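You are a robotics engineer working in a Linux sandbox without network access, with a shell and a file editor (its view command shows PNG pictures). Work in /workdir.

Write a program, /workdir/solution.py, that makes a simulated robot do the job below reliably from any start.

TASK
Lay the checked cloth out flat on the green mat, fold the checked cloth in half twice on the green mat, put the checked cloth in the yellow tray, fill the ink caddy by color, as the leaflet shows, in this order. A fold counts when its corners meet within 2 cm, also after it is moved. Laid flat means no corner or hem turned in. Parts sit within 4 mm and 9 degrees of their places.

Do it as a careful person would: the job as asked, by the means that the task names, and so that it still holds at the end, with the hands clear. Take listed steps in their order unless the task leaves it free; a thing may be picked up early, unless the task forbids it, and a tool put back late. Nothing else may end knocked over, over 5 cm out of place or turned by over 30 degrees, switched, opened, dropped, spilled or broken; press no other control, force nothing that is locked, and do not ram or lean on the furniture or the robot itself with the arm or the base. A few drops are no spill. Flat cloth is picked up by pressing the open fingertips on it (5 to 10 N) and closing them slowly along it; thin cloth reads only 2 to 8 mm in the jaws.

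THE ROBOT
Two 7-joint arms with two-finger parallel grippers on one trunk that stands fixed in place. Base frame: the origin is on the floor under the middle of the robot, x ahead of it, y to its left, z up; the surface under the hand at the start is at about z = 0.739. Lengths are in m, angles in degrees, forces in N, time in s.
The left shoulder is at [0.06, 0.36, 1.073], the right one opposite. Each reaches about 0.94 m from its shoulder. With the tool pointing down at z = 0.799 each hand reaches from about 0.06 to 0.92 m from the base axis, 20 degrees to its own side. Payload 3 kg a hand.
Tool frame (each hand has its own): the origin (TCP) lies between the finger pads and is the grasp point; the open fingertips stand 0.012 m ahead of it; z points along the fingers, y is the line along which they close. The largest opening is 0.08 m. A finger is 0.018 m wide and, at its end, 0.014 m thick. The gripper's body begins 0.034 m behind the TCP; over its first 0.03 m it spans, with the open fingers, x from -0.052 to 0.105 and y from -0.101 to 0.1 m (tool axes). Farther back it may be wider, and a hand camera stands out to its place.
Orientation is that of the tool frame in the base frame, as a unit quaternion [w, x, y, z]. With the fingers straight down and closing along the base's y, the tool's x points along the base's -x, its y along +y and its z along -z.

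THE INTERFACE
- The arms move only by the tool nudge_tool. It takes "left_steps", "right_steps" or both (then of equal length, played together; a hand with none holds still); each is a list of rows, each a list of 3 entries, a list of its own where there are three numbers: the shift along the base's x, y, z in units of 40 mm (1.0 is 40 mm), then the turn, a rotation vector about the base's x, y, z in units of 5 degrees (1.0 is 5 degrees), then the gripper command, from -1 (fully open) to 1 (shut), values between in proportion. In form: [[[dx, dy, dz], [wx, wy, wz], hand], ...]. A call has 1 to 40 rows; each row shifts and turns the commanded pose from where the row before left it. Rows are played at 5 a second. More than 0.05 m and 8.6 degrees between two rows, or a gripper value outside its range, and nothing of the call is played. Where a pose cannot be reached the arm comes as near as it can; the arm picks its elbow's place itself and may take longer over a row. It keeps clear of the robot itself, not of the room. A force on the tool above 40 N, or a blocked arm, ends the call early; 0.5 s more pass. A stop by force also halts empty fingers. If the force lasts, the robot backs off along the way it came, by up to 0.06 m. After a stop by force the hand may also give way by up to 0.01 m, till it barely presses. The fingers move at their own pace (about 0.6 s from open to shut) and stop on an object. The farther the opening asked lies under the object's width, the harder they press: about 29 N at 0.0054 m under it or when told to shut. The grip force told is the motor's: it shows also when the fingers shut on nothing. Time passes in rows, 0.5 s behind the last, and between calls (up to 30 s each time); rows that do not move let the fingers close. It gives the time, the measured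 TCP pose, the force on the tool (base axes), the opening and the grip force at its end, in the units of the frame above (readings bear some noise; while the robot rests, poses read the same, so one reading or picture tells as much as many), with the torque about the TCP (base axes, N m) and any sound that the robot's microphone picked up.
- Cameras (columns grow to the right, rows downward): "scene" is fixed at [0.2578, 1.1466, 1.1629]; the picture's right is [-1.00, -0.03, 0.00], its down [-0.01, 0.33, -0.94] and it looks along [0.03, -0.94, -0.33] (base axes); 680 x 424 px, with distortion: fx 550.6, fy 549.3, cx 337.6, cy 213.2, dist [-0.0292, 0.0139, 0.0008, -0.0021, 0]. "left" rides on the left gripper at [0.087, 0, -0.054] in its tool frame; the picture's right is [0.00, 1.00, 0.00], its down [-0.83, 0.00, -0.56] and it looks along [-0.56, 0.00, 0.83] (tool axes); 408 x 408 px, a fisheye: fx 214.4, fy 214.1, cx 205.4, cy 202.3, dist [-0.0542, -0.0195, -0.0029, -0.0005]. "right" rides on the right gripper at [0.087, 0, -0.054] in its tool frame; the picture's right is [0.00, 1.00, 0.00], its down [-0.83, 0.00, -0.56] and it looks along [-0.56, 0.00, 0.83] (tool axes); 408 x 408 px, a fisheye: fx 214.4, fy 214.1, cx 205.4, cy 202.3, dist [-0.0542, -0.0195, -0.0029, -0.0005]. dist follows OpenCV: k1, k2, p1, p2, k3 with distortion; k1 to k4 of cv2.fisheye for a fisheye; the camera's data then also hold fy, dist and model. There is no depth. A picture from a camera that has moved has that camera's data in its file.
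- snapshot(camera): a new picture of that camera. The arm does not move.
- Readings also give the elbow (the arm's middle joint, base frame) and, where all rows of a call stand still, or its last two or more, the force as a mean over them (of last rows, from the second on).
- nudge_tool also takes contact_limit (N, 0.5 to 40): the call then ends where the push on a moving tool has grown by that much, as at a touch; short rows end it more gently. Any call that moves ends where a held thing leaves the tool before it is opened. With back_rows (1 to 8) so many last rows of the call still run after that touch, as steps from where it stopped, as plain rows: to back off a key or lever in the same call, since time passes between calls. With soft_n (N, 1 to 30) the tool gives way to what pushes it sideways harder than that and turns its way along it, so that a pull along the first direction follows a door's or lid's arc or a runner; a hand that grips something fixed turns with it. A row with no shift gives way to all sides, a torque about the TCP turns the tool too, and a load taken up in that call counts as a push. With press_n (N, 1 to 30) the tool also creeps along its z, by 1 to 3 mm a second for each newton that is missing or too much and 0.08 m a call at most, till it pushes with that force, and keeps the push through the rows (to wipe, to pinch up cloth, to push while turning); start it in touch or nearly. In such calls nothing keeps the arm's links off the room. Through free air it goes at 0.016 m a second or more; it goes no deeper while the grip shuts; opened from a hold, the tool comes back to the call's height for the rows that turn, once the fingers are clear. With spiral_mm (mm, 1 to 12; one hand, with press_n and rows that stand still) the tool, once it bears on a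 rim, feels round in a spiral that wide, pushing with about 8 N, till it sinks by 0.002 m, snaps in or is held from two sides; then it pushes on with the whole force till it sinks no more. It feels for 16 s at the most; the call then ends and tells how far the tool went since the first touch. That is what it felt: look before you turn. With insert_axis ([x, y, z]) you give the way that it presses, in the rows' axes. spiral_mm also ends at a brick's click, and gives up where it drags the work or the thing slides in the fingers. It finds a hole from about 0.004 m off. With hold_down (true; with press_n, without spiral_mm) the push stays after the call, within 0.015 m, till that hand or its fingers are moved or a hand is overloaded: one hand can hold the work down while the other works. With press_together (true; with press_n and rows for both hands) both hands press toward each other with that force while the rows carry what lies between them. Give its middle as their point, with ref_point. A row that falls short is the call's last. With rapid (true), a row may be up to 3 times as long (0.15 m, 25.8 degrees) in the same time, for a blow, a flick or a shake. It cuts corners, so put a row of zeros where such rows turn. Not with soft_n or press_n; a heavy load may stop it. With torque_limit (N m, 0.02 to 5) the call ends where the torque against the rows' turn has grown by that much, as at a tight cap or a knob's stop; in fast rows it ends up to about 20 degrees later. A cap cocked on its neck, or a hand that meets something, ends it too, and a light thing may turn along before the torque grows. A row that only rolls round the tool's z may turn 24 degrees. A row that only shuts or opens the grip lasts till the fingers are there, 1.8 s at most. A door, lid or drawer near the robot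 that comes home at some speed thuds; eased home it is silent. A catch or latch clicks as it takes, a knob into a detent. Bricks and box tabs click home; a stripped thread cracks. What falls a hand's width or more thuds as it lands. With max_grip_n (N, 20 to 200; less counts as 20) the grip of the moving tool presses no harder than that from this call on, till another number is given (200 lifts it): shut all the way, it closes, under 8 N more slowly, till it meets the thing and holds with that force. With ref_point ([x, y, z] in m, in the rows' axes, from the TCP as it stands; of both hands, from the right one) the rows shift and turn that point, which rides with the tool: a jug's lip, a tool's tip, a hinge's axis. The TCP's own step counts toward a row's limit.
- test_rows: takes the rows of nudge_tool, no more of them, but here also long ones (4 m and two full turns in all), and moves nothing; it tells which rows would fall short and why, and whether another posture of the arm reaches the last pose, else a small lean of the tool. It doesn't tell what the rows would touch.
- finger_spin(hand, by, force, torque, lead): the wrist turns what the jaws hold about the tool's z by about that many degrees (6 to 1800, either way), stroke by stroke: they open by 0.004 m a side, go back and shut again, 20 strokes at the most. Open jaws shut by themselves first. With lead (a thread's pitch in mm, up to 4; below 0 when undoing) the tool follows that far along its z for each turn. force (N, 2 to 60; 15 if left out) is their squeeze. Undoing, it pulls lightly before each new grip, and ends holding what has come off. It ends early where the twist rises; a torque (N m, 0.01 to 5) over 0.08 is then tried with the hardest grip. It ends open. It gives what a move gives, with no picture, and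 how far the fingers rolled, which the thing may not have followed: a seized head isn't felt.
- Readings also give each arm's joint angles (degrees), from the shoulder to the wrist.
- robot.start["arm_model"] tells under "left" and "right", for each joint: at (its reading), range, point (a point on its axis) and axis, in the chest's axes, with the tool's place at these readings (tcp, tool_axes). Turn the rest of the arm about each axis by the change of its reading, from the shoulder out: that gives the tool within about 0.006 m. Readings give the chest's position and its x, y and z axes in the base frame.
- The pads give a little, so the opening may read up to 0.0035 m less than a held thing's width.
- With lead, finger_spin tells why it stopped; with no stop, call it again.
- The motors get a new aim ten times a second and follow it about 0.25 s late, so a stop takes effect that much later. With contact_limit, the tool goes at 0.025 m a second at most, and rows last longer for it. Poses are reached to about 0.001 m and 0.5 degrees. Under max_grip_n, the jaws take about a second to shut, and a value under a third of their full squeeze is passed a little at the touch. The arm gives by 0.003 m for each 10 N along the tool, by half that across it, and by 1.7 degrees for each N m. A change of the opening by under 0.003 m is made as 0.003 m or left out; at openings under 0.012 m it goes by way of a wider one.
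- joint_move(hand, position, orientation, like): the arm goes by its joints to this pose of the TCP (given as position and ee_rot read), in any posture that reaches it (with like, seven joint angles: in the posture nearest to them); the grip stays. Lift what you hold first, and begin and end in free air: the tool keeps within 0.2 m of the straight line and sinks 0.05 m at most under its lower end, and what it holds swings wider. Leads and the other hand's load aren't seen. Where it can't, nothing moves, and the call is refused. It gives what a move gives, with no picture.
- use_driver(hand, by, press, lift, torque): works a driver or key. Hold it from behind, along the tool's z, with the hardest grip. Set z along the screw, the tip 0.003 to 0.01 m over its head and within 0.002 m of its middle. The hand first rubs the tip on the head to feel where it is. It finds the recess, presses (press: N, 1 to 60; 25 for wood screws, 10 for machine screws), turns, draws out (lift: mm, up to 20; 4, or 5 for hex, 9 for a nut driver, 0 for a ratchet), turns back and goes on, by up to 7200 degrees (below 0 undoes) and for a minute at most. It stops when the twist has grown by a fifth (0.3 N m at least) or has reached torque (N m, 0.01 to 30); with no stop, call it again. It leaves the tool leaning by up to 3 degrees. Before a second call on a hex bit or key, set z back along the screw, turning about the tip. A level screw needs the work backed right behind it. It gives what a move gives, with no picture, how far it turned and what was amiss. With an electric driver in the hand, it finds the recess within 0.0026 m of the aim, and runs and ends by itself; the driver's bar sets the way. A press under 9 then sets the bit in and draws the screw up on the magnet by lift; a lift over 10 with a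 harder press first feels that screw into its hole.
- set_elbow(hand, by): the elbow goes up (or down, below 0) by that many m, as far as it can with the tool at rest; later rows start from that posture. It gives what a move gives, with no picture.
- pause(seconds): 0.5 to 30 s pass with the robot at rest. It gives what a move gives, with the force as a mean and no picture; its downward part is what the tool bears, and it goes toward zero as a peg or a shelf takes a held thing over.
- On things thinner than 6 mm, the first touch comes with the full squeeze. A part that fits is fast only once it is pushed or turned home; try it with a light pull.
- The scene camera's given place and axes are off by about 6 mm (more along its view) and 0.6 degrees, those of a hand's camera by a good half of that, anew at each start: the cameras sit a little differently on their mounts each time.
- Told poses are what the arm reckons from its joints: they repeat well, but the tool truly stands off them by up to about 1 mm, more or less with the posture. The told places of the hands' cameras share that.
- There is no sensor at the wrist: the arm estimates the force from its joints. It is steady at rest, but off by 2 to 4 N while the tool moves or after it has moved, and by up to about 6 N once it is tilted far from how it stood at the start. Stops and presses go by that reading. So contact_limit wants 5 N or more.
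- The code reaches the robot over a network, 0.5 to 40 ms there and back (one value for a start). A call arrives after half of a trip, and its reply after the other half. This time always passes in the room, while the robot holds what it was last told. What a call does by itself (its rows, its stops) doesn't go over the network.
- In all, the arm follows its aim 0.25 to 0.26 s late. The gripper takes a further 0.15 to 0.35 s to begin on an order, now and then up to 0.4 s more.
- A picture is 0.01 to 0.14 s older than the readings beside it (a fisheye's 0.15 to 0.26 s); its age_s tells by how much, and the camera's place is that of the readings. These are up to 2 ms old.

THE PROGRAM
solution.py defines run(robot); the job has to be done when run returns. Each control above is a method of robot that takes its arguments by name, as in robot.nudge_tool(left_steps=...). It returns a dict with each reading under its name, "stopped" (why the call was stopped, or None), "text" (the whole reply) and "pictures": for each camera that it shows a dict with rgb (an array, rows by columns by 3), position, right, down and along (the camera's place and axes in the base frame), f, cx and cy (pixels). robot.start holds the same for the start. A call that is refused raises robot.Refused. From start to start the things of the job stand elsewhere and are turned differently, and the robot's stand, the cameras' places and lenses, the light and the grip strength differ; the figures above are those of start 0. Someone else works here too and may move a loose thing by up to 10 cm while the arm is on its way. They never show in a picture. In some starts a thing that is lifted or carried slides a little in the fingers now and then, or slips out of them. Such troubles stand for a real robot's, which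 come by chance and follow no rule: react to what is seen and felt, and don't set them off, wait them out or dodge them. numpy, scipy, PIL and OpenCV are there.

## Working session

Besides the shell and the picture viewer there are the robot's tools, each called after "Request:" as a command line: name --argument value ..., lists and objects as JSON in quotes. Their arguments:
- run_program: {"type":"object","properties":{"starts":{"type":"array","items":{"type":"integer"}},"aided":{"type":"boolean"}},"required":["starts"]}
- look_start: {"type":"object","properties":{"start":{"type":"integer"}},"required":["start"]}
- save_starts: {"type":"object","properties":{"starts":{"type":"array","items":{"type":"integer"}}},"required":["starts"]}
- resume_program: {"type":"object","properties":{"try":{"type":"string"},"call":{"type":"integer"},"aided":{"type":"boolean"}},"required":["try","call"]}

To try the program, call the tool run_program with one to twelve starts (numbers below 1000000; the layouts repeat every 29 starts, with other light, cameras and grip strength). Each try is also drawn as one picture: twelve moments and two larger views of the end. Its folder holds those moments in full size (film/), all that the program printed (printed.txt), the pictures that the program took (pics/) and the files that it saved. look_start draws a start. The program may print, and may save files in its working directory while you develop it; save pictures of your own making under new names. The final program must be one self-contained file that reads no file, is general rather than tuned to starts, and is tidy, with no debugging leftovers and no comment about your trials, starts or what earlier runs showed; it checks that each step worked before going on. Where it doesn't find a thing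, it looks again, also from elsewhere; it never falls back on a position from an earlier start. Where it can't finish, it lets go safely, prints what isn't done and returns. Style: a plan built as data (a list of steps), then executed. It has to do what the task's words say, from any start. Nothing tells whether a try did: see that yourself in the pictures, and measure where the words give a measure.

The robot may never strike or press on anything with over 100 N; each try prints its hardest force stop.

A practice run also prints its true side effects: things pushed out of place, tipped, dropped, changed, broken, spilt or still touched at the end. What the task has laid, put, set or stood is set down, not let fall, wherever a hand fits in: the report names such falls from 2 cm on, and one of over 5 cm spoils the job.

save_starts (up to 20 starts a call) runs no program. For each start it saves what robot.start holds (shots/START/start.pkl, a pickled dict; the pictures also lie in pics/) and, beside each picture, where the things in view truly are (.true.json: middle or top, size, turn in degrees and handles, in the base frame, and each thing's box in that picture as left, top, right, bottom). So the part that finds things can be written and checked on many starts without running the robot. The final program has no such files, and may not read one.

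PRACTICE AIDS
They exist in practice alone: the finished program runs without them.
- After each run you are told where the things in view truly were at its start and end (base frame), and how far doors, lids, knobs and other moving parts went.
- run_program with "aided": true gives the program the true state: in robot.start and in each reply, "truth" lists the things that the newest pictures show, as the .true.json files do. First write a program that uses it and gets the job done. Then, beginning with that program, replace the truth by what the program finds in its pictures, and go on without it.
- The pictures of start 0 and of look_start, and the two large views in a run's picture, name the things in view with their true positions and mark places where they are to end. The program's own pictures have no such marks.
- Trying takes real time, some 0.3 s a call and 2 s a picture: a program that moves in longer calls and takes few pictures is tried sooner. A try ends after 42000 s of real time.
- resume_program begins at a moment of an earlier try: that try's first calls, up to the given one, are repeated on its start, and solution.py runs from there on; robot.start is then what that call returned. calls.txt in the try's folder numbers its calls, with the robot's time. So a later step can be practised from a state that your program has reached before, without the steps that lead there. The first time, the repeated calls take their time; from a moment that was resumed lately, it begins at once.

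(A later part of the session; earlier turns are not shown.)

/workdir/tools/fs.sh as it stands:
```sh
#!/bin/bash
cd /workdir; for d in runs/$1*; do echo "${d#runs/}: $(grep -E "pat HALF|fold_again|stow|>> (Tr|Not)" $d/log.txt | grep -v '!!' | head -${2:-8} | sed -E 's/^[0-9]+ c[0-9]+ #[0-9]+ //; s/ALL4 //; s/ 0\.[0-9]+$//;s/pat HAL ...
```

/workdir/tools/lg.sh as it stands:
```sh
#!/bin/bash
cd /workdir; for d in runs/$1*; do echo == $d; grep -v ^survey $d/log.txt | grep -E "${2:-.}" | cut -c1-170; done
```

Request:
run_program --starts '[16,17,18,21,22,24,25,26,28,7]' --aided true

```text
start 16: the program ran to its end; ended at 633 s after 378 calls; force stops 0; side effects: none; picture: runs/117_start16/film.png
truly, at the start (base frame, m): checked cloth middle [0.544, 0.34, 0.742], its own corners [[0.427, 0.5, 0.698], [0.422, 0.198, 0.694], [0.685, 0.189, 0.748], [0.691, 0.487, 0.746]], 91% lying open; green mat top [0.641, 0.022, 0.747], turned -91.0 degrees; yellow tray top [0.793, 0.361, 0.749], turned -100.0 degrees; pink ink cube middle [0.46, -0.316, 0.755], turned -26.0 degrees; pink dauber middle [0.536, -0.378, 0.771], turned -89.0 degrees; pink ink refill middle [0.459, -0.262, 0.775], turned 24.0 degrees; yellow ink cube middle [0.475, -0.379, 0.755], turned -24.0 degrees; yellow dauber middle [0.6, -0.201, 0.771], turned -131.0 degrees; yellow ink refill middle [0.609, -0.274, 0.775], turned 45.0 degrees; blue ink cube middle [0.521, -0.225, 0.755], turned 1.0 degrees; blue dauber middle [0.549, -0.311, 0.771], turned -103.0 degrees; blue ink refill middle [0.595, -0.372, 0.775], turned 163.0 degrees; yellow tray middle [0.793, 0.361, 0.759], turned -100.0 degrees; oak ink caddy middle [0.734, -0.304, 0.756], turned -91.0 degrees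; folded blue baby t-shirt middle [0.644, 0.616, 0.774]; folded blue baby t-shirt middle [0.639, 0.61, 0.754]
truly, at the end (base frame, m): checked cloth middle [0.795, 0.369, 0.759], its own corners [[0.715, 0.312, 0.75], [0.72, 0.318, 0.756], [0.721, 0.31, 0.754], [0.726, 0.312, 0.752]], 22% lying open; green mat top [0.641, 0.022, 0.747], turned -91.0 degrees; yellow tray top [0.793, 0.361, 0.749], turned -100.0 degrees; pink ink cube middle [0.673, -0.242, 0.768], turned -1.0 degrees; pink dauber middle [0.73, -0.244, 0.784], turned -91.0 degrees; pink ink refill middle [0.78, -0.243, 0.788], turned 80.0 degrees; yellow ink cube middle [0.674, -0.296, 0.768], turned -1.0 degrees; yellow dauber middle [0.728, -0.297, 0.784], turned -178.0 degrees; yellow ink refill middle [0.777, -0.297, 0.788], turned 45.0 degrees; blue ink cube middle [0.674, -0.35, 0.768], turned -1.0 degrees; blue dauber middle [0.728, -0.351, 0.784], turned -104.0 degrees; blue ink refill middle [0.777, -0.351, 0.788], turned 117.0 degrees; folded blue baby t-shirt middle [0.644, 0.616, 0.774]; folded blue baby t-shirt middle [0.639, 0.61, 0.754]; oak ink caddy middle [0.725, -0.297, 0.756], turned -91.0 degrees

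start 17: the program ran to its end; ended at 527 s after 344 calls; force stops 1, the hardest at 54 N; side effects: none; picture: runs/117_start17/film.png
truly, at the start (base frame, m): checked cloth middle [0.431, 0.513, 0.731], its own corners [[0.336, 0.67, 0.669], [0.327, 0.375, 0.664], [0.568, 0.362, 0.741], [0.575, 0.66, 0.738]], 85% lying open; green mat top [0.549, 0.167, 0.739], turned -89.0 degrees; yellow tray top [0.678, 0.545, 0.741], turned -98.0 degrees; pink ink cube middle [0.389, -0.11, 0.748], turned -92.0 degrees; pink dauber middle [0.464, -0.246, 0.763], turned -101.0 degrees; pink ink refill middle [0.484, -0.053, 0.767], turned 138.0 degrees; yellow ink cube middle [0.397, -0.203, 0.748], turned -113.0 degrees; yellow dauber middle [0.534, -0.082, 0.763], turned 20.0 degrees; yellow ink refill middle [0.521, -0.184, 0.767], turned -3.0 degrees; blue ink cube middle [0.463, -0.174, 0.748], turned 164.0 degrees; blue dauber middle [0.446, -0.112, 0.763], turned 83.0 degrees; blue ink refill middle [0.518, -0.238, 0.767], turned 103.0 degrees; oak ink caddy middle [0.65, -0.157, 0.748], turned -89.0 degrees; yellow tray middle [0.678, 0.545, 0.751], turned -98.0 degrees; ink caddy leaflet middle [0.881, -0.029, 0.87], turned -95.0 degrees
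truly, at the end (base frame, m): checked cloth middle [0.682, 0.555, 0.753], its own corners [[0.606, 0.497, 0.742], [0.605, 0.494, 0.748], [0.607, 0.488, 0.745], [0.613, 0.503, 0.744]], 23% lying open; green mat top [0.549, 0.167, 0.739], turned -89.0 degrees; yellow tray top [0.678, 0.545, 0.741], turned -98.0 degrees; pink ink cube middle [0.599, -0.103, 0.761], turned -90.0 degrees; pink dauber middle [0.653, -0.103, 0.776], turned -100.0 degrees; pink ink refill middle [0.703, -0.102, 0.78], turned 137.0 degrees; yellow ink cube middle [0.599, -0.158, 0.761], turned -89.0 degrees; yellow dauber middle [0.654, -0.158, 0.776], turned -25.0 degrees; yellow ink refill middle [0.705, -0.156, 0.78], turned -3.0 degrees; blue ink cube middle [0.6, -0.212, 0.761], turned -180.0 degrees; blue dauber middle [0.655, -0.211, 0.776], turned 82.0 degrees; blue ink refill middle [0.705, -0.21, 0.78], turned 63.0 degrees; folded blue baby t-shirt middle [0.538, 0.761, 0.766]; folded blue baby t-shirt middle [0.533, 0.755, 0.747]; yellow tray middle [0.678, 0.545, 0.751], turned -98.0 degrees; oak ink caddy middle [0.65, -0.157, 0.748], turned -89.0 degrees

start 18: the program ran to its end; ended at 655 s after 409 calls; force stops 0; side effects: none; picture: runs/117_start18/film.png
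truly, at the start (base frame, m): checked cloth middle [0.402, 0.341, 0.739], its own corners [[0.304, 0.513, 0.691], [0.287, 0.213, 0.673], [0.525, 0.173, 0.747], [0.561, 0.474, 0.745]], 86% lying open; green mat top [0.49, -0.018, 0.746], turned -94.0 degrees; yellow tray top [0.739, 0.285, 0.748], turned -105.0 degrees; pink ink cube middle [0.317, -0.32, 0.755], turned -167.0 degrees; pink dauber middle [0.365, -0.232, 0.77], turned 2.0 degrees; pink ink refill middle [0.343, -0.429, 0.774], turned 74.0 degrees; yellow ink cube middle [0.448, -0.288, 0.755], turned -172.0 degrees; yellow dauber middle [0.381, -0.31, 0.77], turned -135.0 degrees; yellow ink refill middle [0.448, -0.377, 0.774], turned -102.0 degrees; blue ink cube middle [0.3, -0.253, 0.755], turned -158.0 degrees; blue dauber middle [0.395, -0.398, 0.77], turned 164.0 degrees; blue ink refill middle [0.512, -0.458, 0.774], turned 164.0 degrees; oak ink caddy middle [0.565, -0.349, 0.755], turned -94.0 degrees; yellow tray middle [0.739, 0.285, 0.758], turned -105.0 degrees; ink caddy leaflet middle [0.804, -0.226, 0.877], turned -87.0 degrees
truly, at the end (base frame, m): checked cloth middle [0.737, 0.295, 0.758], its own corners [[0.654, 0.253, 0.749], [0.652, 0.253, 0.755], [0.653, 0.249, 0.755], [0.66, 0.255, 0.751]], 23% lying open; green mat top [0.49, -0.018, 0.746], turned -94.0 degrees; yellow tray top [0.739, 0.285, 0.748], turned -105.0 degrees; pink ink cube middle [0.517, -0.293, 0.768], turned -94.0 degrees; pink dauber middle [0.573, -0.295, 0.783], turned 2.0 degrees; pink ink refill middle [0.622, -0.298, 0.787], turned -50.0 degrees; yellow ink cube middle [0.514, -0.346, 0.768], turned 176.0 degrees; yellow dauber middle [0.569, -0.35, 0.783], turned 0.0 degrees; yellow ink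 refill middle [0.618, -0.352, 0.787], turned -131.0 degrees; blue ink cube middle [0.51, -0.4, 0.768], turned -3.0 degrees; blue dauber middle [0.565, -0.404, 0.783], turned 167.0 degrees; blue ink refill middle [0.614, -0.406, 0.787], turned 75.0 degrees; oak ink caddy middle [0.565, -0.349, 0.755], turned -93.0 degrees; folded blue baby t-shirt middle [0.525, 0.575, 0.773]; folded blue baby t-shirt middle [0.519, 0.57, 0.754]
Trouble: the blue dauber is no longer where it was

start 21: the program ran to its end; ended at 1327 s after 803 calls; force stops 0; side effects: none; picture: runs/117_start21/film.png
truly, at the start (base frame, m): checked cloth middle [0.543, 0.29, 0.733], its own corners [[0.421, 0.447, 0.688], [0.453, 0.148, 0.663], [0.688, 0.141, 0.741], [0.682, 0.444, 0.739]], 86% lying open; green mat top [0.689, -0.038, 0.74], turned -84.0 degrees; yellow tray top [0.803, 0.347, 0.742], turned -79.0 degrees; pink ink cube middle [0.617, -0.372, 0.749], turned 69.0 degrees; pink dauber middle [0.617, -0.454, 0.764], turned -104.0 degrees; pink ink refill middle [0.689, -0.276, 0.768], turned 115.0 degrees; yellow ink cube middle [0.558, -0.44, 0.749], turned 121.0 degrees; yellow dauber middle [0.616, -0.315, 0.764], turned -88.0 degrees; yellow ink refill middle [0.688, -0.375, 0.768], turned -133.0 degrees; blue ink cube middle [0.547, -0.345, 0.749], turned 36.0 degrees; blue dauber middle [0.618, -0.265, 0.764], turned 33.0 degrees; blue ink refill middle [0.699, -0.437, 0.768], turned -38.0 degrees; oak ink caddy middle [0.817, -0.351, 0.749], turned -84.0 degrees
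truly, at the end (base frame, m): checked cloth middle [0.804, 0.355, 0.748], its own corners [[0.744, 0.278, 0.743], [0.743, 0.275, 0.75], [0.747, 0.271, 0.749], [0.755, 0.278, 0.745]], 28% lying open; green mat top [0.689, -0.038, 0.74], turned -84.0 degrees; yellow tray top [0.803, 0.347, 0.742], turned -79.0 degrees; pink ink cube middle [0.763, -0.3, 0.762], turned 95.0 degrees; pink dauber middle [0.817, -0.295, 0.777], turned -105.0 degrees; pink ink refill middle [0.866, -0.29, 0.781], turned -154.0 degrees; yellow ink cube middle [0.768, -0.353, 0.762], turned 96.0 degrees; yellow dauber middle [0.822, -0.349, 0.777], turned -45.0 degrees; yellow ink refill middle [0.871, -0.344, 0.781], turned -4.0 degrees; blue ink cube middle [0.774, -0.408, 0.762], turned 5.0 degrees; blue dauber middle [0.828, -0.403, 0.777], turned -12.0 degrees; blue ink refill middle [0.877, -0.399, 0.781], turned -124.0 degrees; oak ink caddy middle [0.818, -0.35, 0.749], turned -84.0 degrees; yellow tray middle [0.803, 0.347, 0.752], turned -79.0 degrees; ink caddy leaflet middle [1.047, -0.172, 0.871], turned -97.0 degrees; folded blue baby t-shirt middle [0.625, 0.554, 0.767]
Trouble: the yellow refill is not in the fingers
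Trouble: the yellow cube is not in the fingers
Trouble: the yellow cube is not to be seen
Trouble: the yellow cube is not to be seen
Trouble: the yellow cube is not to be seen
Trouble: the yellow cube is not to be seen
Trouble: the yellow cube is not to be seen
Trouble: the yellow cube is not to be seen
Trouble: the yellow cube is not to be seen
Trouble: the yellow cube is not to be seen
Not done: fill the ink caddy by colour
Not done: take the hands clear

start 22: the program ran to its end; ended at 600 s after 376 calls; force stops 0; side effects: none; picture: runs/117_start22/film.png
truly, at the start (base frame, m): checked cloth middle [0.555, 0.382, 0.74], its own corners [[0.46, 0.546, 0.683], [0.44, 0.245, 0.683], [0.686, 0.223, 0.746], [0.701, 0.505, 0.785]], 84% lying open; green mat top [0.638, -0.007, 0.747], turned -94.0 degrees; yellow tray top [0.858, 0.319, 0.749], turned -96.0 degrees; pink ink cube middle [0.549, -0.447, 0.755], turned -91.0 degrees; pink dauber middle [0.523, -0.394, 0.771], turned -88.0 degrees; pink ink refill middle [0.522, -0.336, 0.775], turned 89.0 degrees; yellow ink cube middle [0.47, -0.362, 0.755], turned -87.0 degrees; yellow dauber middle [0.472, -0.306, 0.771], turned 57.0 degrees; yellow ink refill middle [0.589, -0.343, 0.775], turned 35.0 degrees; blue ink cube middle [0.468, -0.233, 0.755], turned 143.0 degrees; blue dauber middle [0.531, -0.281, 0.771], turned 110.0 degrees; blue ink refill middle [0.58, -0.226, 0.775], turned -64.0 degrees; oak ink caddy middle [0.711, -0.338, 0.756], turned -94.0 degrees; yellow tray middle [0.858, 0.319, 0.759], turned -96.0 degrees
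truly, at the end (base frame, m): checked cloth middle [0.858, 0.326, 0.758], its own corners [[0.783, 0.26, 0.75], [0.791, 0.274, 0.759], [0.788, 0.261, 0.753], [0.793, 0.267, 0.751]], 21% lying open; green mat top [0.638, -0.007, 0.747], turned -94.0 degrees; yellow tray top [0.858, 0.319, 0.749], turned -96.0 degrees; pink ink cube middle [0.664, -0.28, 0.768], turned -94.0 degrees; pink dauber middle [0.717, -0.284, 0.784], turned -88.0 degrees; pink ink refill middle [0.767, -0.287, 0.788], turned 133.0 degrees; yellow ink cube middle [0.659, -0.335, 0.768], turned -94.0 degrees; yellow dauber middle [0.713, -0.339, 0.784], turned 103.0 degrees; yellow ink refill middle [0.765, -0.342, 0.788], turned 36.0 degrees; blue ink cube middle [0.654, -0.389, 0.768], turned 176.0 degrees; blue dauber middle [0.71, -0.392, 0.784], turned 111.0 degrees; blue ink refill middle [0.76, -0.396, 0.788], turned -66.0 degrees; folded blue baby t-shirt middle [0.677, 0.586, 0.773]; folded blue baby t-shirt middle [0.671, 0.58, 0.754]; oak ink caddy middle [0.71, -0.338, 0.756], turned -94.0 degrees

start 24: the program ran to its end; ended at 537 s after 345 calls; force stops 0; side effects: none; picture: runs/117_start24/film.png
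truly, at the start (base frame, m): checked cloth middle [0.474, 0.545, 0.732], its own corners [[0.362, 0.702, 0.679], [0.363, 0.402, 0.676], [0.615, 0.395, 0.736], [0.613, 0.676, 0.775]], 86% lying open; green mat top [0.578, 0.161, 0.737], turned -90.0 degrees; yellow tray top [0.745, 0.515, 0.739], turned -67.0 degrees; pink ink cube middle [0.438, -0.167, 0.745], turned 47.0 degrees; pink dauber middle [0.504, -0.212, 0.761], turned -37.0 degrees; pink ink refill middle [0.557, -0.242, 0.765], turned -138.0 degrees; yellow ink cube middle [0.428, -0.227, 0.745], turned -90.0 degrees; yellow dauber middle [0.471, -0.086, 0.761], turned -54.0 degrees; yellow ink refill middle [0.442, -0.27, 0.765], turned -177.0 degrees; blue ink cube middle [0.412, -0.095, 0.745], turned 92.0 degrees; blue dauber middle [0.528, -0.151, 0.761], turned 28.0 degrees; blue ink refill middle [0.49, -0.262, 0.765], turned 158.0 degrees; oak ink caddy middle [0.673, -0.164, 0.746], turned -90.0 degrees; ink caddy leaflet middle [0.892, -0.029, 0.868], turned -94.0 degrees
truly, at the end (base frame, m): checked cloth middle [0.741, 0.52, 0.748], its own corners [[0.703, 0.429, 0.74], [0.697, 0.435, 0.746], [0.711, 0.426, 0.745], [0.707, 0.439, 0.742]], 24% lying open; green mat top [0.578, 0.161, 0.737], turned -90.0 degrees; yellow tray top [0.745, 0.515, 0.739], turned -67.0 degrees; pink ink cube middle [0.623, -0.112, 0.758], turned -1.0 degrees; pink dauber middle [0.678, -0.112, 0.774], turned -37.0 degrees; pink ink refill middle [0.727, -0.111, 0.778], turned -137.0 degrees; yellow ink cube middle [0.622, -0.164, 0.758], turned -91.0 degrees; yellow dauber middle [0.677, -0.165, 0.774], turned -9.0 degrees; yellow ink refill middle [0.726, -0.166, 0.778], turned -102.0 degrees;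 blue ink cube middle [0.62, -0.219, 0.758], turned 89.0 degrees; blue dauber middle [0.677, -0.22, 0.774], turned 28.0 degrees; blue ink refill middle [0.726, -0.221, 0.778], turned 142.0 degrees; folded blue baby t-shirt middle [0.578, 0.756, 0.764]; folded blue baby t-shirt middle [0.573, 0.75, 0.744]; oak ink caddy middle [0.672, -0.165, 0.746], turned -91.0 degrees

start 25: the program ran to its end; ended at 717 s after 416 calls; force stops 0; side effects: none; picture: runs/117_start25/film.png
truly, at the start (base frame, m): checked cloth middle [0.455, 0.471, 0.741], its own corners [[0.359, 0.631, 0.682], [0.341, 0.33, 0.685], [0.593, 0.323, 0.746], [0.602, 0.613, 0.754]], 81% lying open; green mat top [0.544, 0.116, 0.745], turned -93.0 degrees; yellow tray top [0.68, 0.477, 0.747], turned -96.0 degrees; pink ink cube middle [0.466, -0.245, 0.754], turned 39.0 degrees; pink dauber middle [0.475, -0.304, 0.769], turned 162.0 degrees; pink ink refill middle [0.508, -0.152, 0.773], turned -44.0 degrees; yellow ink cube middle [0.407, -0.191, 0.754], turned -12.0 degrees; yellow dauber middle [0.457, -0.104, 0.769], turned -129.0 degrees; yellow ink refill middle [0.461, -0.165, 0.773], turned -160.0 degrees; blue ink cube middle [0.38, -0.128, 0.754], turned 27.0 degrees; blue dauber middle [0.381, -0.25, 0.769], turned 158.0 degrees; blue ink refill middle [0.578, -0.114, 0.767], turned -75.0 degrees; oak ink caddy middle [0.621, -0.214, 0.754], turned -93.0 degrees; ink caddy leaflet middle [0.833, -0.09, 0.876], turned -97.0 degrees; yellow tray middle [0.68, 0.477, 0.757], turned -96.0 degrees
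truly, at the end (base frame, m): checked cloth middle [0.678, 0.479, 0.753], its own corners [[0.601, 0.421, 0.748], [0.596, 0.419, 0.755], [0.6, 0.415, 0.754], [0.61, 0.424, 0.75]], 27% lying open; green mat top [0.544, 0.116, 0.745], turned -93.0 degrees; yellow tray top [0.68, 0.477, 0.747], turned -96.0 degrees; pink ink cube middle [0.573, -0.157, 0.767], turned -3.0 degrees; pink dauber middle [0.628, -0.161, 0.782], turned 163.0 degrees; pink ink refill middle [0.678, -0.163, 0.786], turned -59.0 degrees; yellow ink cube middle [0.57, -0.211, 0.767], turned -3.0 degrees; yellow dauber middle [0.624, -0.214, 0.782], turned -173.0 degrees; yellow ink refill middle [0.673, -0.219, 0.786], turned 155.0 degrees; blue ink cube middle [0.565, -0.265, 0.767], turned -4.0 degrees; blue dauber middle [0.621, -0.268, 0.782], turned 158.0 degrees; blue ink refill middle [0.67, -0.271, 0.786], turned -63.0 degrees; folded blue baby t-shirt middle [0.575, 0.71, 0.772]; folded blue baby t-shirt middle [0.569, 0.704, 0.753]; oak ink caddy middle [0.62, -0.214, 0.754], turned -94.0 degrees; yellow tray middle [0.68, 0.477, 0.757], turned -96.0 degrees

start 26: the program ran to its end; ended at 544 s after 357 calls; force stops 0; side effects: none; picture: runs/117_start26/film.png
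truly, at the start (base frame, m): checked cloth middle [0.394, 0.458, 0.737], its own corners [[0.274, 0.605, 0.68], [0.306, 0.305, 0.676], [0.548, 0.322, 0.747], [0.519, 0.623, 0.745]], 85% lying open; green mat top [0.545, 0.117, 0.746], turned -84.0 degrees; yellow tray top [0.726, 0.465, 0.748], turned -116.0 degrees; pink ink cube middle [0.457, -0.342, 0.754], turned -34.0 degrees; pink dauber middle [0.512, -0.288, 0.77], turned -55.0 degrees; pink ink refill middle [0.548, -0.208, 0.774], turned -167.0 degrees; yellow ink cube middle [0.426, -0.269, 0.754], turned -28.0 degrees; yellow dauber middle [0.499, -0.143, 0.77], turned -63.0 degrees; yellow ink refill middle [0.551, -0.151, 0.774], turned 86.0 degrees; blue ink cube middle [0.422, -0.158, 0.754], turned 155.0 degrees; blue dauber middle [0.508, -0.227, 0.77], turned -87.0 degrees; blue ink refill middle [0.566, -0.264, 0.774], turned 89.0 degrees; oak ink caddy middle [0.677, -0.196, 0.755], turned -84.0 degrees; yellow tray middle [0.726, 0.465, 0.758], turned -116.0 degrees; ink caddy leaflet middle [0.917, 0.018, 0.876], turned -92.0 degrees; folded blue baby t-shirt middle [0.477, 0.707, 0.772]
truly, at the end (base frame, m): checked cloth middle [0.729, 0.471, 0.756], its own corners [[0.637, 0.443, 0.749], [0.637, 0.444, 0.755], [0.637, 0.44, 0.755], [0.644, 0.448, 0.75]], 25% lying open; green mat top [0.545, 0.117, 0.746], turned -84.0 degrees; yellow tray top [0.726, 0.465, 0.748], turned -116.0 degrees; pink ink cube middle [0.619, -0.151, 0.767], turned 5.0 degrees; pink dauber middle [0.674, -0.145, 0.783], turned -100.0 degrees; pink ink refill middle [0.723, -0.138, 0.787], turned -167.0 degrees; yellow ink cube middle [0.625, -0.205, 0.767], turned 7.0 degrees; yellow dauber middle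 [0.68, -0.199, 0.783], turned -62.0 degrees; yellow ink refill middle [0.729, -0.192, 0.787], turned 86.0 degrees; blue ink cube middle [0.632, -0.259, 0.767], turned -173.0 degrees; blue dauber middle [0.686, -0.252, 0.783], turned -42.0 degrees; blue ink refill middle [0.735, -0.245, 0.787], turned 134.0 degrees; folded blue baby t-shirt middle [0.477, 0.707, 0.772]; folded blue baby t-shirt middle [0.472, 0.7, 0.753]; oak ink caddy middle [0.675, -0.198, 0.755], turned -83.0 degrees; yellow tray middle [0.726, 0.465, 0.758], turned -116.0 degrees

start 28: the program ran to its end; ended at 618 s after 377 calls; force stops 0; side effects: none; picture: runs/117_start28/film.png
truly, at the start (base frame, m): checked cloth middle [0.561, 0.33, 0.733], its own corners [[0.45, 0.495, 0.686], [0.463, 0.194, 0.663], [0.694, 0.171, 0.742], [0.709, 0.473, 0.74]], 86% lying open; green mat top [0.681, -0.002, 0.741], turned -89.0 degrees; yellow tray top [0.885, 0.338, 0.743], turned -117.0 degrees; pink ink cube middle [0.545, -0.325, 0.75], turned 58.0 degrees; pink dauber middle [0.663, -0.229, 0.765], turned 109.0 degrees; pink ink refill middle [0.644, -0.383, 0.769], turned -14.0 degrees; yellow ink cube middle [0.53, -0.384, 0.75], turned -159.0 degrees; yellow dauber middle [0.637, -0.281, 0.765], turned -81.0 degrees; yellow ink refill middle [0.645, -0.325, 0.769], turned -84.0 degrees; blue ink cube middle [0.546, -0.264, 0.75], turned -85.0 degrees; blue dauber middle [0.602, -0.33, 0.765], turned -84.0 degrees; blue ink refill middle [0.671, -0.447, 0.769], turned 120.0 degrees; oak ink caddy middle [0.785, -0.325, 0.75], turned -89.0 degrees
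truly, at the end (base frame, m): checked cloth middle [0.885, 0.344, 0.752], its own corners [[0.791, 0.314, 0.744], [0.793, 0.324, 0.75], [0.79, 0.318, 0.749], [0.798, 0.317, 0.746]], 23% lying open; green mat top [0.681, -0.002, 0.741], turned -89.0 degrees; yellow tray top [0.885, 0.338, 0.743], turned -117.0 degrees; pink ink cube middle [0.731, -0.272, 0.763], turned 2.0 degrees; pink dauber middle [0.788, -0.271, 0.778], turned 93.0 degrees; pink ink refill middle [0.837, -0.27, 0.782], turned -80.0 degrees; yellow ink cube middle [0.734, -0.328, 0.763], turned -178.0 degrees; yellow dauber middle [0.789, -0.326, 0.778], turned -125.0 degrees; yellow ink refill middle [0.838, -0.324, 0.782], turned -39.0 degrees; blue ink cube middle [0.735, -0.381, 0.763], turned -88.0 degrees; blue dauber middle [0.789, -0.379, 0.778], turned -82.0 degrees; blue ink refill middle [0.84, -0.378, 0.782], turned 14.0 degrees; folded blue baby t-shirt middle [0.664, 0.592, 0.768]; folded blue baby t-shirt middle [0.659, 0.586, 0.749]

start 7: the program ran to its end; ended at 582 s after 361 calls; force stops 0; side effects: none; picture: runs/117_start7/film.png
truly, at the start (base frame, m): checked cloth middle [0.627, 0.322, 0.735], its own corners [[0.534, 0.498, 0.689], [0.515, 0.198, 0.665], [0.743, 0.151, 0.744], [0.79, 0.45, 0.742]], 86% lying open; green mat top [0.715, -0.021, 0.743], turned -94.0 degrees; yellow tray top [0.883, 0.296, 0.745], turned -95.0 degrees; pink ink cube middle [0.62, -0.446, 0.752], turned -3.0 degrees; pink dauber middle [0.556, -0.293, 0.767], turned -155.0 degrees; pink ink refill middle [0.558, -0.361, 0.771], turned -154.0 degrees; yellow ink cube middle [0.538, -0.417, 0.752], turned -50.0 degrees; yellow dauber middle [0.646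, -0.24, 0.767], turned 27.0 degrees; yellow ink refill middle [0.625, -0.372, 0.771], turned -96.0 degrees; blue ink cube middle [0.67, -0.396, 0.752], turned -172.0 degrees; blue dauber middle [0.661, -0.32, 0.767], turned 61.0 degrees; blue ink refill middle [0.673, -0.448, 0.771], turned -91.0 degrees; oak ink caddy middle [0.787, -0.352, 0.752], turned -94.0 degrees
truly, at the end (base frame, m): checked cloth middle [0.889, 0.304, 0.752], its own corners [[0.808, 0.245, 0.746], [0.806, 0.243, 0.754], [0.812, 0.238, 0.754], [0.819, 0.248, 0.748]], 28% lying open; green mat top [0.715, -0.021, 0.743], turned -94.0 degrees; yellow tray top [0.883, 0.296, 0.745], turned -95.0 degrees; pink ink cube middle [0.731, -0.291, 0.765], turned -1.0 degrees; pink dauber middle [0.785, -0.291, 0.78], turned -155.0 degrees; pink ink refill middle [0.837, -0.292, 0.784], turned -170.0 degrees; yellow ink cube middle [0.731, -0.344, 0.765], turned -91.0 degrees; yellow dauber middle [0.785, -0.346, 0.78], turned 71.0 degrees; yellow ink refill middle [0.835, -0.347, 0.784], turned -65.0 degrees; blue ink cube middle [0.729, -0.398, 0.765], turned 179.0 degrees; blue dauber middle [0.785, -0.4, 0.78], turned 60.0 degrees; blue ink refill middle [0.834, -0.4, 0.784], turned -46.0 degrees
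```

```bash
cd /workdir && tools/fs.sh 117;  tools/lg.sh 117 'slide.*sides' | sed -E 's/^[0-9]+ c[0-9]+ #[0-9]+ slide [0-9. ]*sides //' | paste -sd' ' | sed 's/==/\n/g'
```

```text
117_start16: H (8,3,-2 -2,-2,-1) top 11|Q 9 (6,2,-1 2,4,-4 5,-4,-6) top 24|T 11 (2,-8,-2 7,-5,-4 -4,-7,-6) top 36
117_start17: H (6,6,-2 -1,0,-2) top 13|Q 17 (5,3,-1 -12,4,-4 -6,-2,-6) top 25|T 16 (3,-6,-3 7,10,-4 1,3,-6) top 37
117_start18: H (7,2,-2 -2,-3,-1) top 10|Q 11 (4,3,-2 -7,4,-5 -4,-3,-7) top 20|T 10 (2,-4,0 7,4,-4 2,1,-6) top 30|>> Trouble: the blue dauber is no longer where it was
117_start21: H (10,2,-2 -1,-2,-1) top 14|Q 12 (3,2,-1 -6,8,-5 -4,-3,-7) top 28|T 13 (3,-5,-1 12,1,-5 2,3,-7) top 28|>> Trouble: the yellow refill is not in the fingers|>> Trouble: the yellow cube is not in the fingers|>> Trouble: the yellow cube is not to be seen|>> Trouble: the yellow cube is not to be seen|>> Trouble: the yellow cube is not to be seen
117_start22: H (6,8,-2 -8,0,0) top 7|Q 16 (9,-3,-1 1,-5,-4 10,-11,-5) top 38|T 18 (-2,-13,-6 3,-7,-8 -6,-15,-9) top 36
117_start24: H (7,7,-1 8,6,-1) top 12|Q 16 (11,11,-1 -3,9,-5 4,2,-6) top 24|T 17 (9,-14,-1 11,0,-4 3,-8,-6) top 29
117_start25: H (9,5,-2 3,1,-1) top 15|Q 15 (6,5,-1 -9,10,-5 -4,1,-7) top 29|T 16 (4,-4,-1 13,6,-5 5,3,-7) top 28
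117_start26: H (6,5,-1 -2,-3,0) top 13|Q 12 (4,1,-2 -7,0,-5 -2,-6,-6) top 22|T 12 (2,-4,0 5,7,-5 0,-1,-6) top 28
117_start28: H (7,5,-2 -2,-3,-2) top 10|Q 10 (6,0,-3 2,5,-5 7,-1,-7) top 22|T 12 (0,-7,-1 8,-4,-4 3,-10,-6) top 28
117_start7: H (10,4,-2 4,1,-1) top 11|Q 17 (7,4,-1 -9,9,-5 -5,0,-7) top 30|T 15 (6,-4,0 13,6,-6 2,2,-8) top 30

 runs/117_start16 [283, 302, 267, 300] top 5 0.95 [304, 302, 302, 302] top 4 1.0 [304, 302, 302, 302] top 4 1.0 
 runs/117_start17 [225, 295, 249, 300] top 6 0.74 [282, 301, 299, 301] top 4 1.0 [304, 302, 299, 301] top 3 1.0 
 runs/117_start18 [296, 302, 301, 303] top 3 1.0 [303, 303, 301, 301] top 3 1.0 
 runs/117_start21 [268, 301, 251, 302] top 5 0.89 [303, 302, 301, 302] top 4 1.0 [303, 302, 302, 301] top 5 1.0 
 runs/117_start22 [225, 300, 241, 301] top 25 0.7 [287, 297, 296, 301] top 8 0.99 [303, 299, 297, 300] top 6 1.0 
 runs/117_start24 [227, 297, 267, 300] top 6 0.77 [292, 300, 300, 301] top 5 1.0 [303, 301, 299, 302] top 4 1.0 
 runs/117_start25 [227, 296, 268, 300] top 8 0.77 [301, 300, 301, 301] top 5 1.0 [304, 301, 300, 299] top 6 1.0 
 runs/117_start26 [226, 295, 254, 302] top 6 0.74 [282, 301, 300, 302] top 4 1.0 [303, 302, 300, 302] top 4 1.0 
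 runs/117_start28 [259, 301, 243, 302] top 4 0.84 [291, 302, 298, 302] top 3 1.0 [303, 303, 300, 301] top 3 1.0 
 runs/117_start7 [270, 302, 250, 302] top 5 0.89 [304, 303, 301, 302] top 3 1.0 [303, 301, 302, 302] top 3 1.0
```

```bash
cd /workdir && grep -h '!!' runs/117_*/log.txt | cut -c1-170 | sed -E 's/!! [0-9.]+//' | sort | uniq -c | sort -rn | head -20; grep -B3 -A2 '!!' runs/117_start17/log.txt | cut -c1-200; grep -B4 -A8 'not in the fingers' runs/117_start21/log.txt | cut -c1-170
```

```text
      1     travel.move.glide stopped in row 4 (right hand): the held thing left the tool; the commanded pose is now the measured one
      1     push_over_step._w.slide stopped in row 5 (left hand): the force on the tool passed its limit at 54 N (the readings are from after the 
      1     insert.touch_down.glide stopped in row 1 (right hand): the held thing left the tool; the commanded pose is now the measured one
      1     fill.move.insert the right tool went since the first touch: [0.0013, -0.0007, -0.0089] | stopped in row 3 (right hand): it sank
      1     fill.move.insert the right tool went since the first touch: [0.0003, 0.0012, -0.0087] | stopped in row 3 (right hand): it sank 
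      1     fill.move.insert the right tool went since the first touch: [0.0002, -0.0026, -0.0088] | stopped in row 3 (right hand): it sank
      1     fill.move.insert the right tool went since the first touch: [0.0002, -0.0003, -0.009] | stopped in row 3 (right hand): it sank 
      1     fill.move.insert the right tool went since the first touch: [0.0, 0.0001, -0.007] | stopped in row 3 (right hand): it sank and 
      1     fill.move.insert the right tool went since the first touch: [-0.008, 0.0099, -0.0003]
      1     fill.move.insert the right tool went since the first touch: [-0.0049, 0.0019, -0.0087] | stopped in row 3 (right hand): it sank
      1     fill.move.insert the right tool went since the first touch: [-0.0039, 0.0066, -0.0021]
      1     fill.move.insert the right tool went since the first touch: [-0.0036, 0.0092, 0.0]
      1     fill.move.insert the right tool went since the first touch: [-0.003, -0.0032, -0.0088] | stopped in row 3 (right hand): it sank
      1     fill.move.insert the right tool went since the first touch: [-0.0025, -0.0022, -0.009] | stopped in row 3 (right hand): it sank
      1     fill.move.insert the right tool went since the first touch: [-0.0025, -0.0008, -0.0089] | stopped in row 3 (right hand): it san
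      1     fill.move.insert the right tool went since the first touch: [-0.0023, 0.0014, -0.0089] | stopped in row 3 (right hand): it sank
      1     fill.move.insert the right tool went since the first touch: [-0.0021, -0.0003, -0.0088] | stopped in row 3 (right hand): it san
      1     fill.move.insert the right tool went since the first touch: [-0.0015, 0.0012, -0.0089] | stopped in row 3 (right hand): it sank
      1     fill.move.insert the right tool went since the first touch: [-0.0014, 0.0003, -0.0091] | stopped in row 3 (right hand): it sank
      1     fill.move.insert the right tool went since the first touch: [-0.001, -0.0014, 0.0] | stopped in row 3 (right hand): it sank and
survey Rect(centre=array([0.55  , 0.1667]), size=array([0.3663, 0.4063]), yaw=np.float64(0.940221988109488)) 0.7391 {'left': array([-0.0008, -0.0061,  0.0105, -0.    , -0.0087,  0.0008]), 'right': arr
>> Done: find the mat and the table's edge
   sight [12] at [-80,343] size [211,289] yaw -0.9 area 0.68 gaps [1,2,7,8]
   !! 56.7 push_over_step._w.slide stopped in row 5 (left hand): the force on the tool passed its limit at 54 N (the readings are from after the 
58 c38 #13 slide sides [225, 295, 249, 300] top 6 0.74
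   sight [14] at [-99,291] size [182,293] yaw 9.7 area 0.58 gaps [10,28,1,6]
--
355 c222 #63 blue refill True [1,1,0] 0.34 0.69 yaw 61 lean 7
    seated blue refill True [2,1] 0.64 cad 0.55
373 c235 #66 yellow refill True [-1,0,0] 0.80 0.67 yaw 0 lean 0
   !! 388.7 fill.move.insert the right tool went since the first touch: [0.0, 0.0001, -0.007] | stopped in row 3 (right hand): it sank and 
    seated yellow refill True [3,0] 0.64 cad 0.59
395 c250 #69 pink dauber True [1,-1,0] 0.90 0.74 yaw 0 lean -0
--
414 c264 #72 blue dauber True [0,0,0] 0.66 0.79 yaw 1 lean -0
    seated blue dauber True [3,0] 0.66 cad 0.52
432 c278 #75 yellow dauber True [0,1,0] 0.86 0.69 yaw 0 lean -0
   !! 450.6 fill.move.insert the right tool went since the first touch: [0.0002, -0.0026, -0.0088] | stopped in row 3 (right hand): it sank
    seated yellow dauber True [2,-3] 0.66 cad 0.56
456 c293 #78 pink cube True [-1,1,0] 0.85 0.77 yaw -2 lean 0
432 c251 #74 blue refill True [-2,2,-1] 0.68 0.72 yaw 110 lean 14
    seated blue refill True [2,0] 0.57 cad 0.51
453 c264 #77 yellow refill True [-1,1,-1] 0.82 0.66 yaw 140 lean 14
   !! 461.8 travel.move.glide stopped in row 4 (right hand): the held thing left the tool; the commanded pose is now the measured one
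>> Trouble: the yellow refill is not in the fingers
471 c275 caddy [96,-325] 0.48
    seated pink refill True [3,2] 0.40 cad 0.48
    seated blue refill True [3,-1] 0.57 cad 0.48
476 c281 caddy [96,-325] 0.51
    seated pink refill True [1,0] 0.39 cad 0.51
    seated blue refill True [2,-1] 0.56 cad 0.51
493 c301 #91 parts [-2,0,-1] tilt 90/90 [0,0,-1] [-1,0,-1] [0,1,-1] [0,0,-1] [0,0,-1] [-1,0,-1]
518 c303 #92 yellow refill True [-1,1,-1] tilt 91/90 0.88 0.76 yaw -28 lean -30
--
    seated yellow dauber True [2,2] 0.58 cad 0.54
702 c425 #128 yellow cube True [0,-1,-1] 0.86 0.83 yaw 30 lean -0
   !! 715.0 insert.touch_down.glide stopped in row 1 (right hand): the held thing left the tool; the commanded pose is now the measured one
   !! 732.9 fill.move.insert the right tool went since the first touch: [-0.0036, 0.0092, 0.0]
>> Trouble: the yellow cube is not in the fingers
738 c440 caddy [98,-323] 0.48
    seated pink refill True [0,-1] 0.39 cad 0.48
    seated blue refill True [2,-2] 0.56 cad 0.48
    seated yellow refill True [0,-1] 0.42 cad 0.48
    seated pink dauber True [2,0] 0.50 cad 0.48
    seated blue dauber True [1,-2] 0.57 cad 0.48
    seated yellow dauber True [2,-1] 0.60 cad 0.48
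745 c446 caddy [97,-323] 0.47
```

```bash
cd /workdir && ls && wc -l src/* && cat tools/build.sh && cat tools/ed.py
```

```text
__pycache__
exp
pics
runs
shots
solution.py
src
src_bak_0904
src_bak_1050
src_bak_1200
src_bak_1240
src_bak_1340
start0
tools
v
   34 src/00_head.py
  172 src/10_geometry.py
   76 src/20_camera.py
  140 src/30_arms.py
  261 src/40_table.py
  114 src/50_sight.py
  406 src/60_cloth.py
  305 src/70_parts.py
  409 src/80_caddy.py
   56 src/90_plan.py
 1973 total
#!/bin/bash
# build.sh [extra files appended]
cd /workdir; cat src/*.py "$@" > solution.py; cat src/*.py > tools/sol.py
if [ $# -gt 0 ]; then echo 'run = quiet(run)' >> solution.py; fi
python3 -m py_compile solution.py
def sub(f,a,b):
    f='/workdir/src/'+[x for x in __import__('os').listdir('/workdir/src') if x.startswith(f)][0] if len(f)==2 else f
    s=open(f).read(); assert s.count(a)==1,(f,a,s.count(a)); open(f,'w').write(s.replace(a,b))
def fn(f,name,new):
    """replace a def (method or function) by new text"""
    import re
    f='/workdir/src/'+[x for x in __import__('os').listdir('/workdir/src') if x.startswith(f)][0] if len(f)==2 else f
    s=open(f).read(); ms=list(re.finditer(r'^( *)def %s\(.*\n(?:(?:\1 +.*)?\n)*'%name,s,re.M)); assert len(ms)==1,(name,len(ms)); m=ms[0]
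    tail=m.group(0)[len(m.group(0).rstrip('\n')):]
    open(f,'w').write(s[:m.start()]+(new.strip('\n')+tail if new.strip() else '')+s[m.end():])
```

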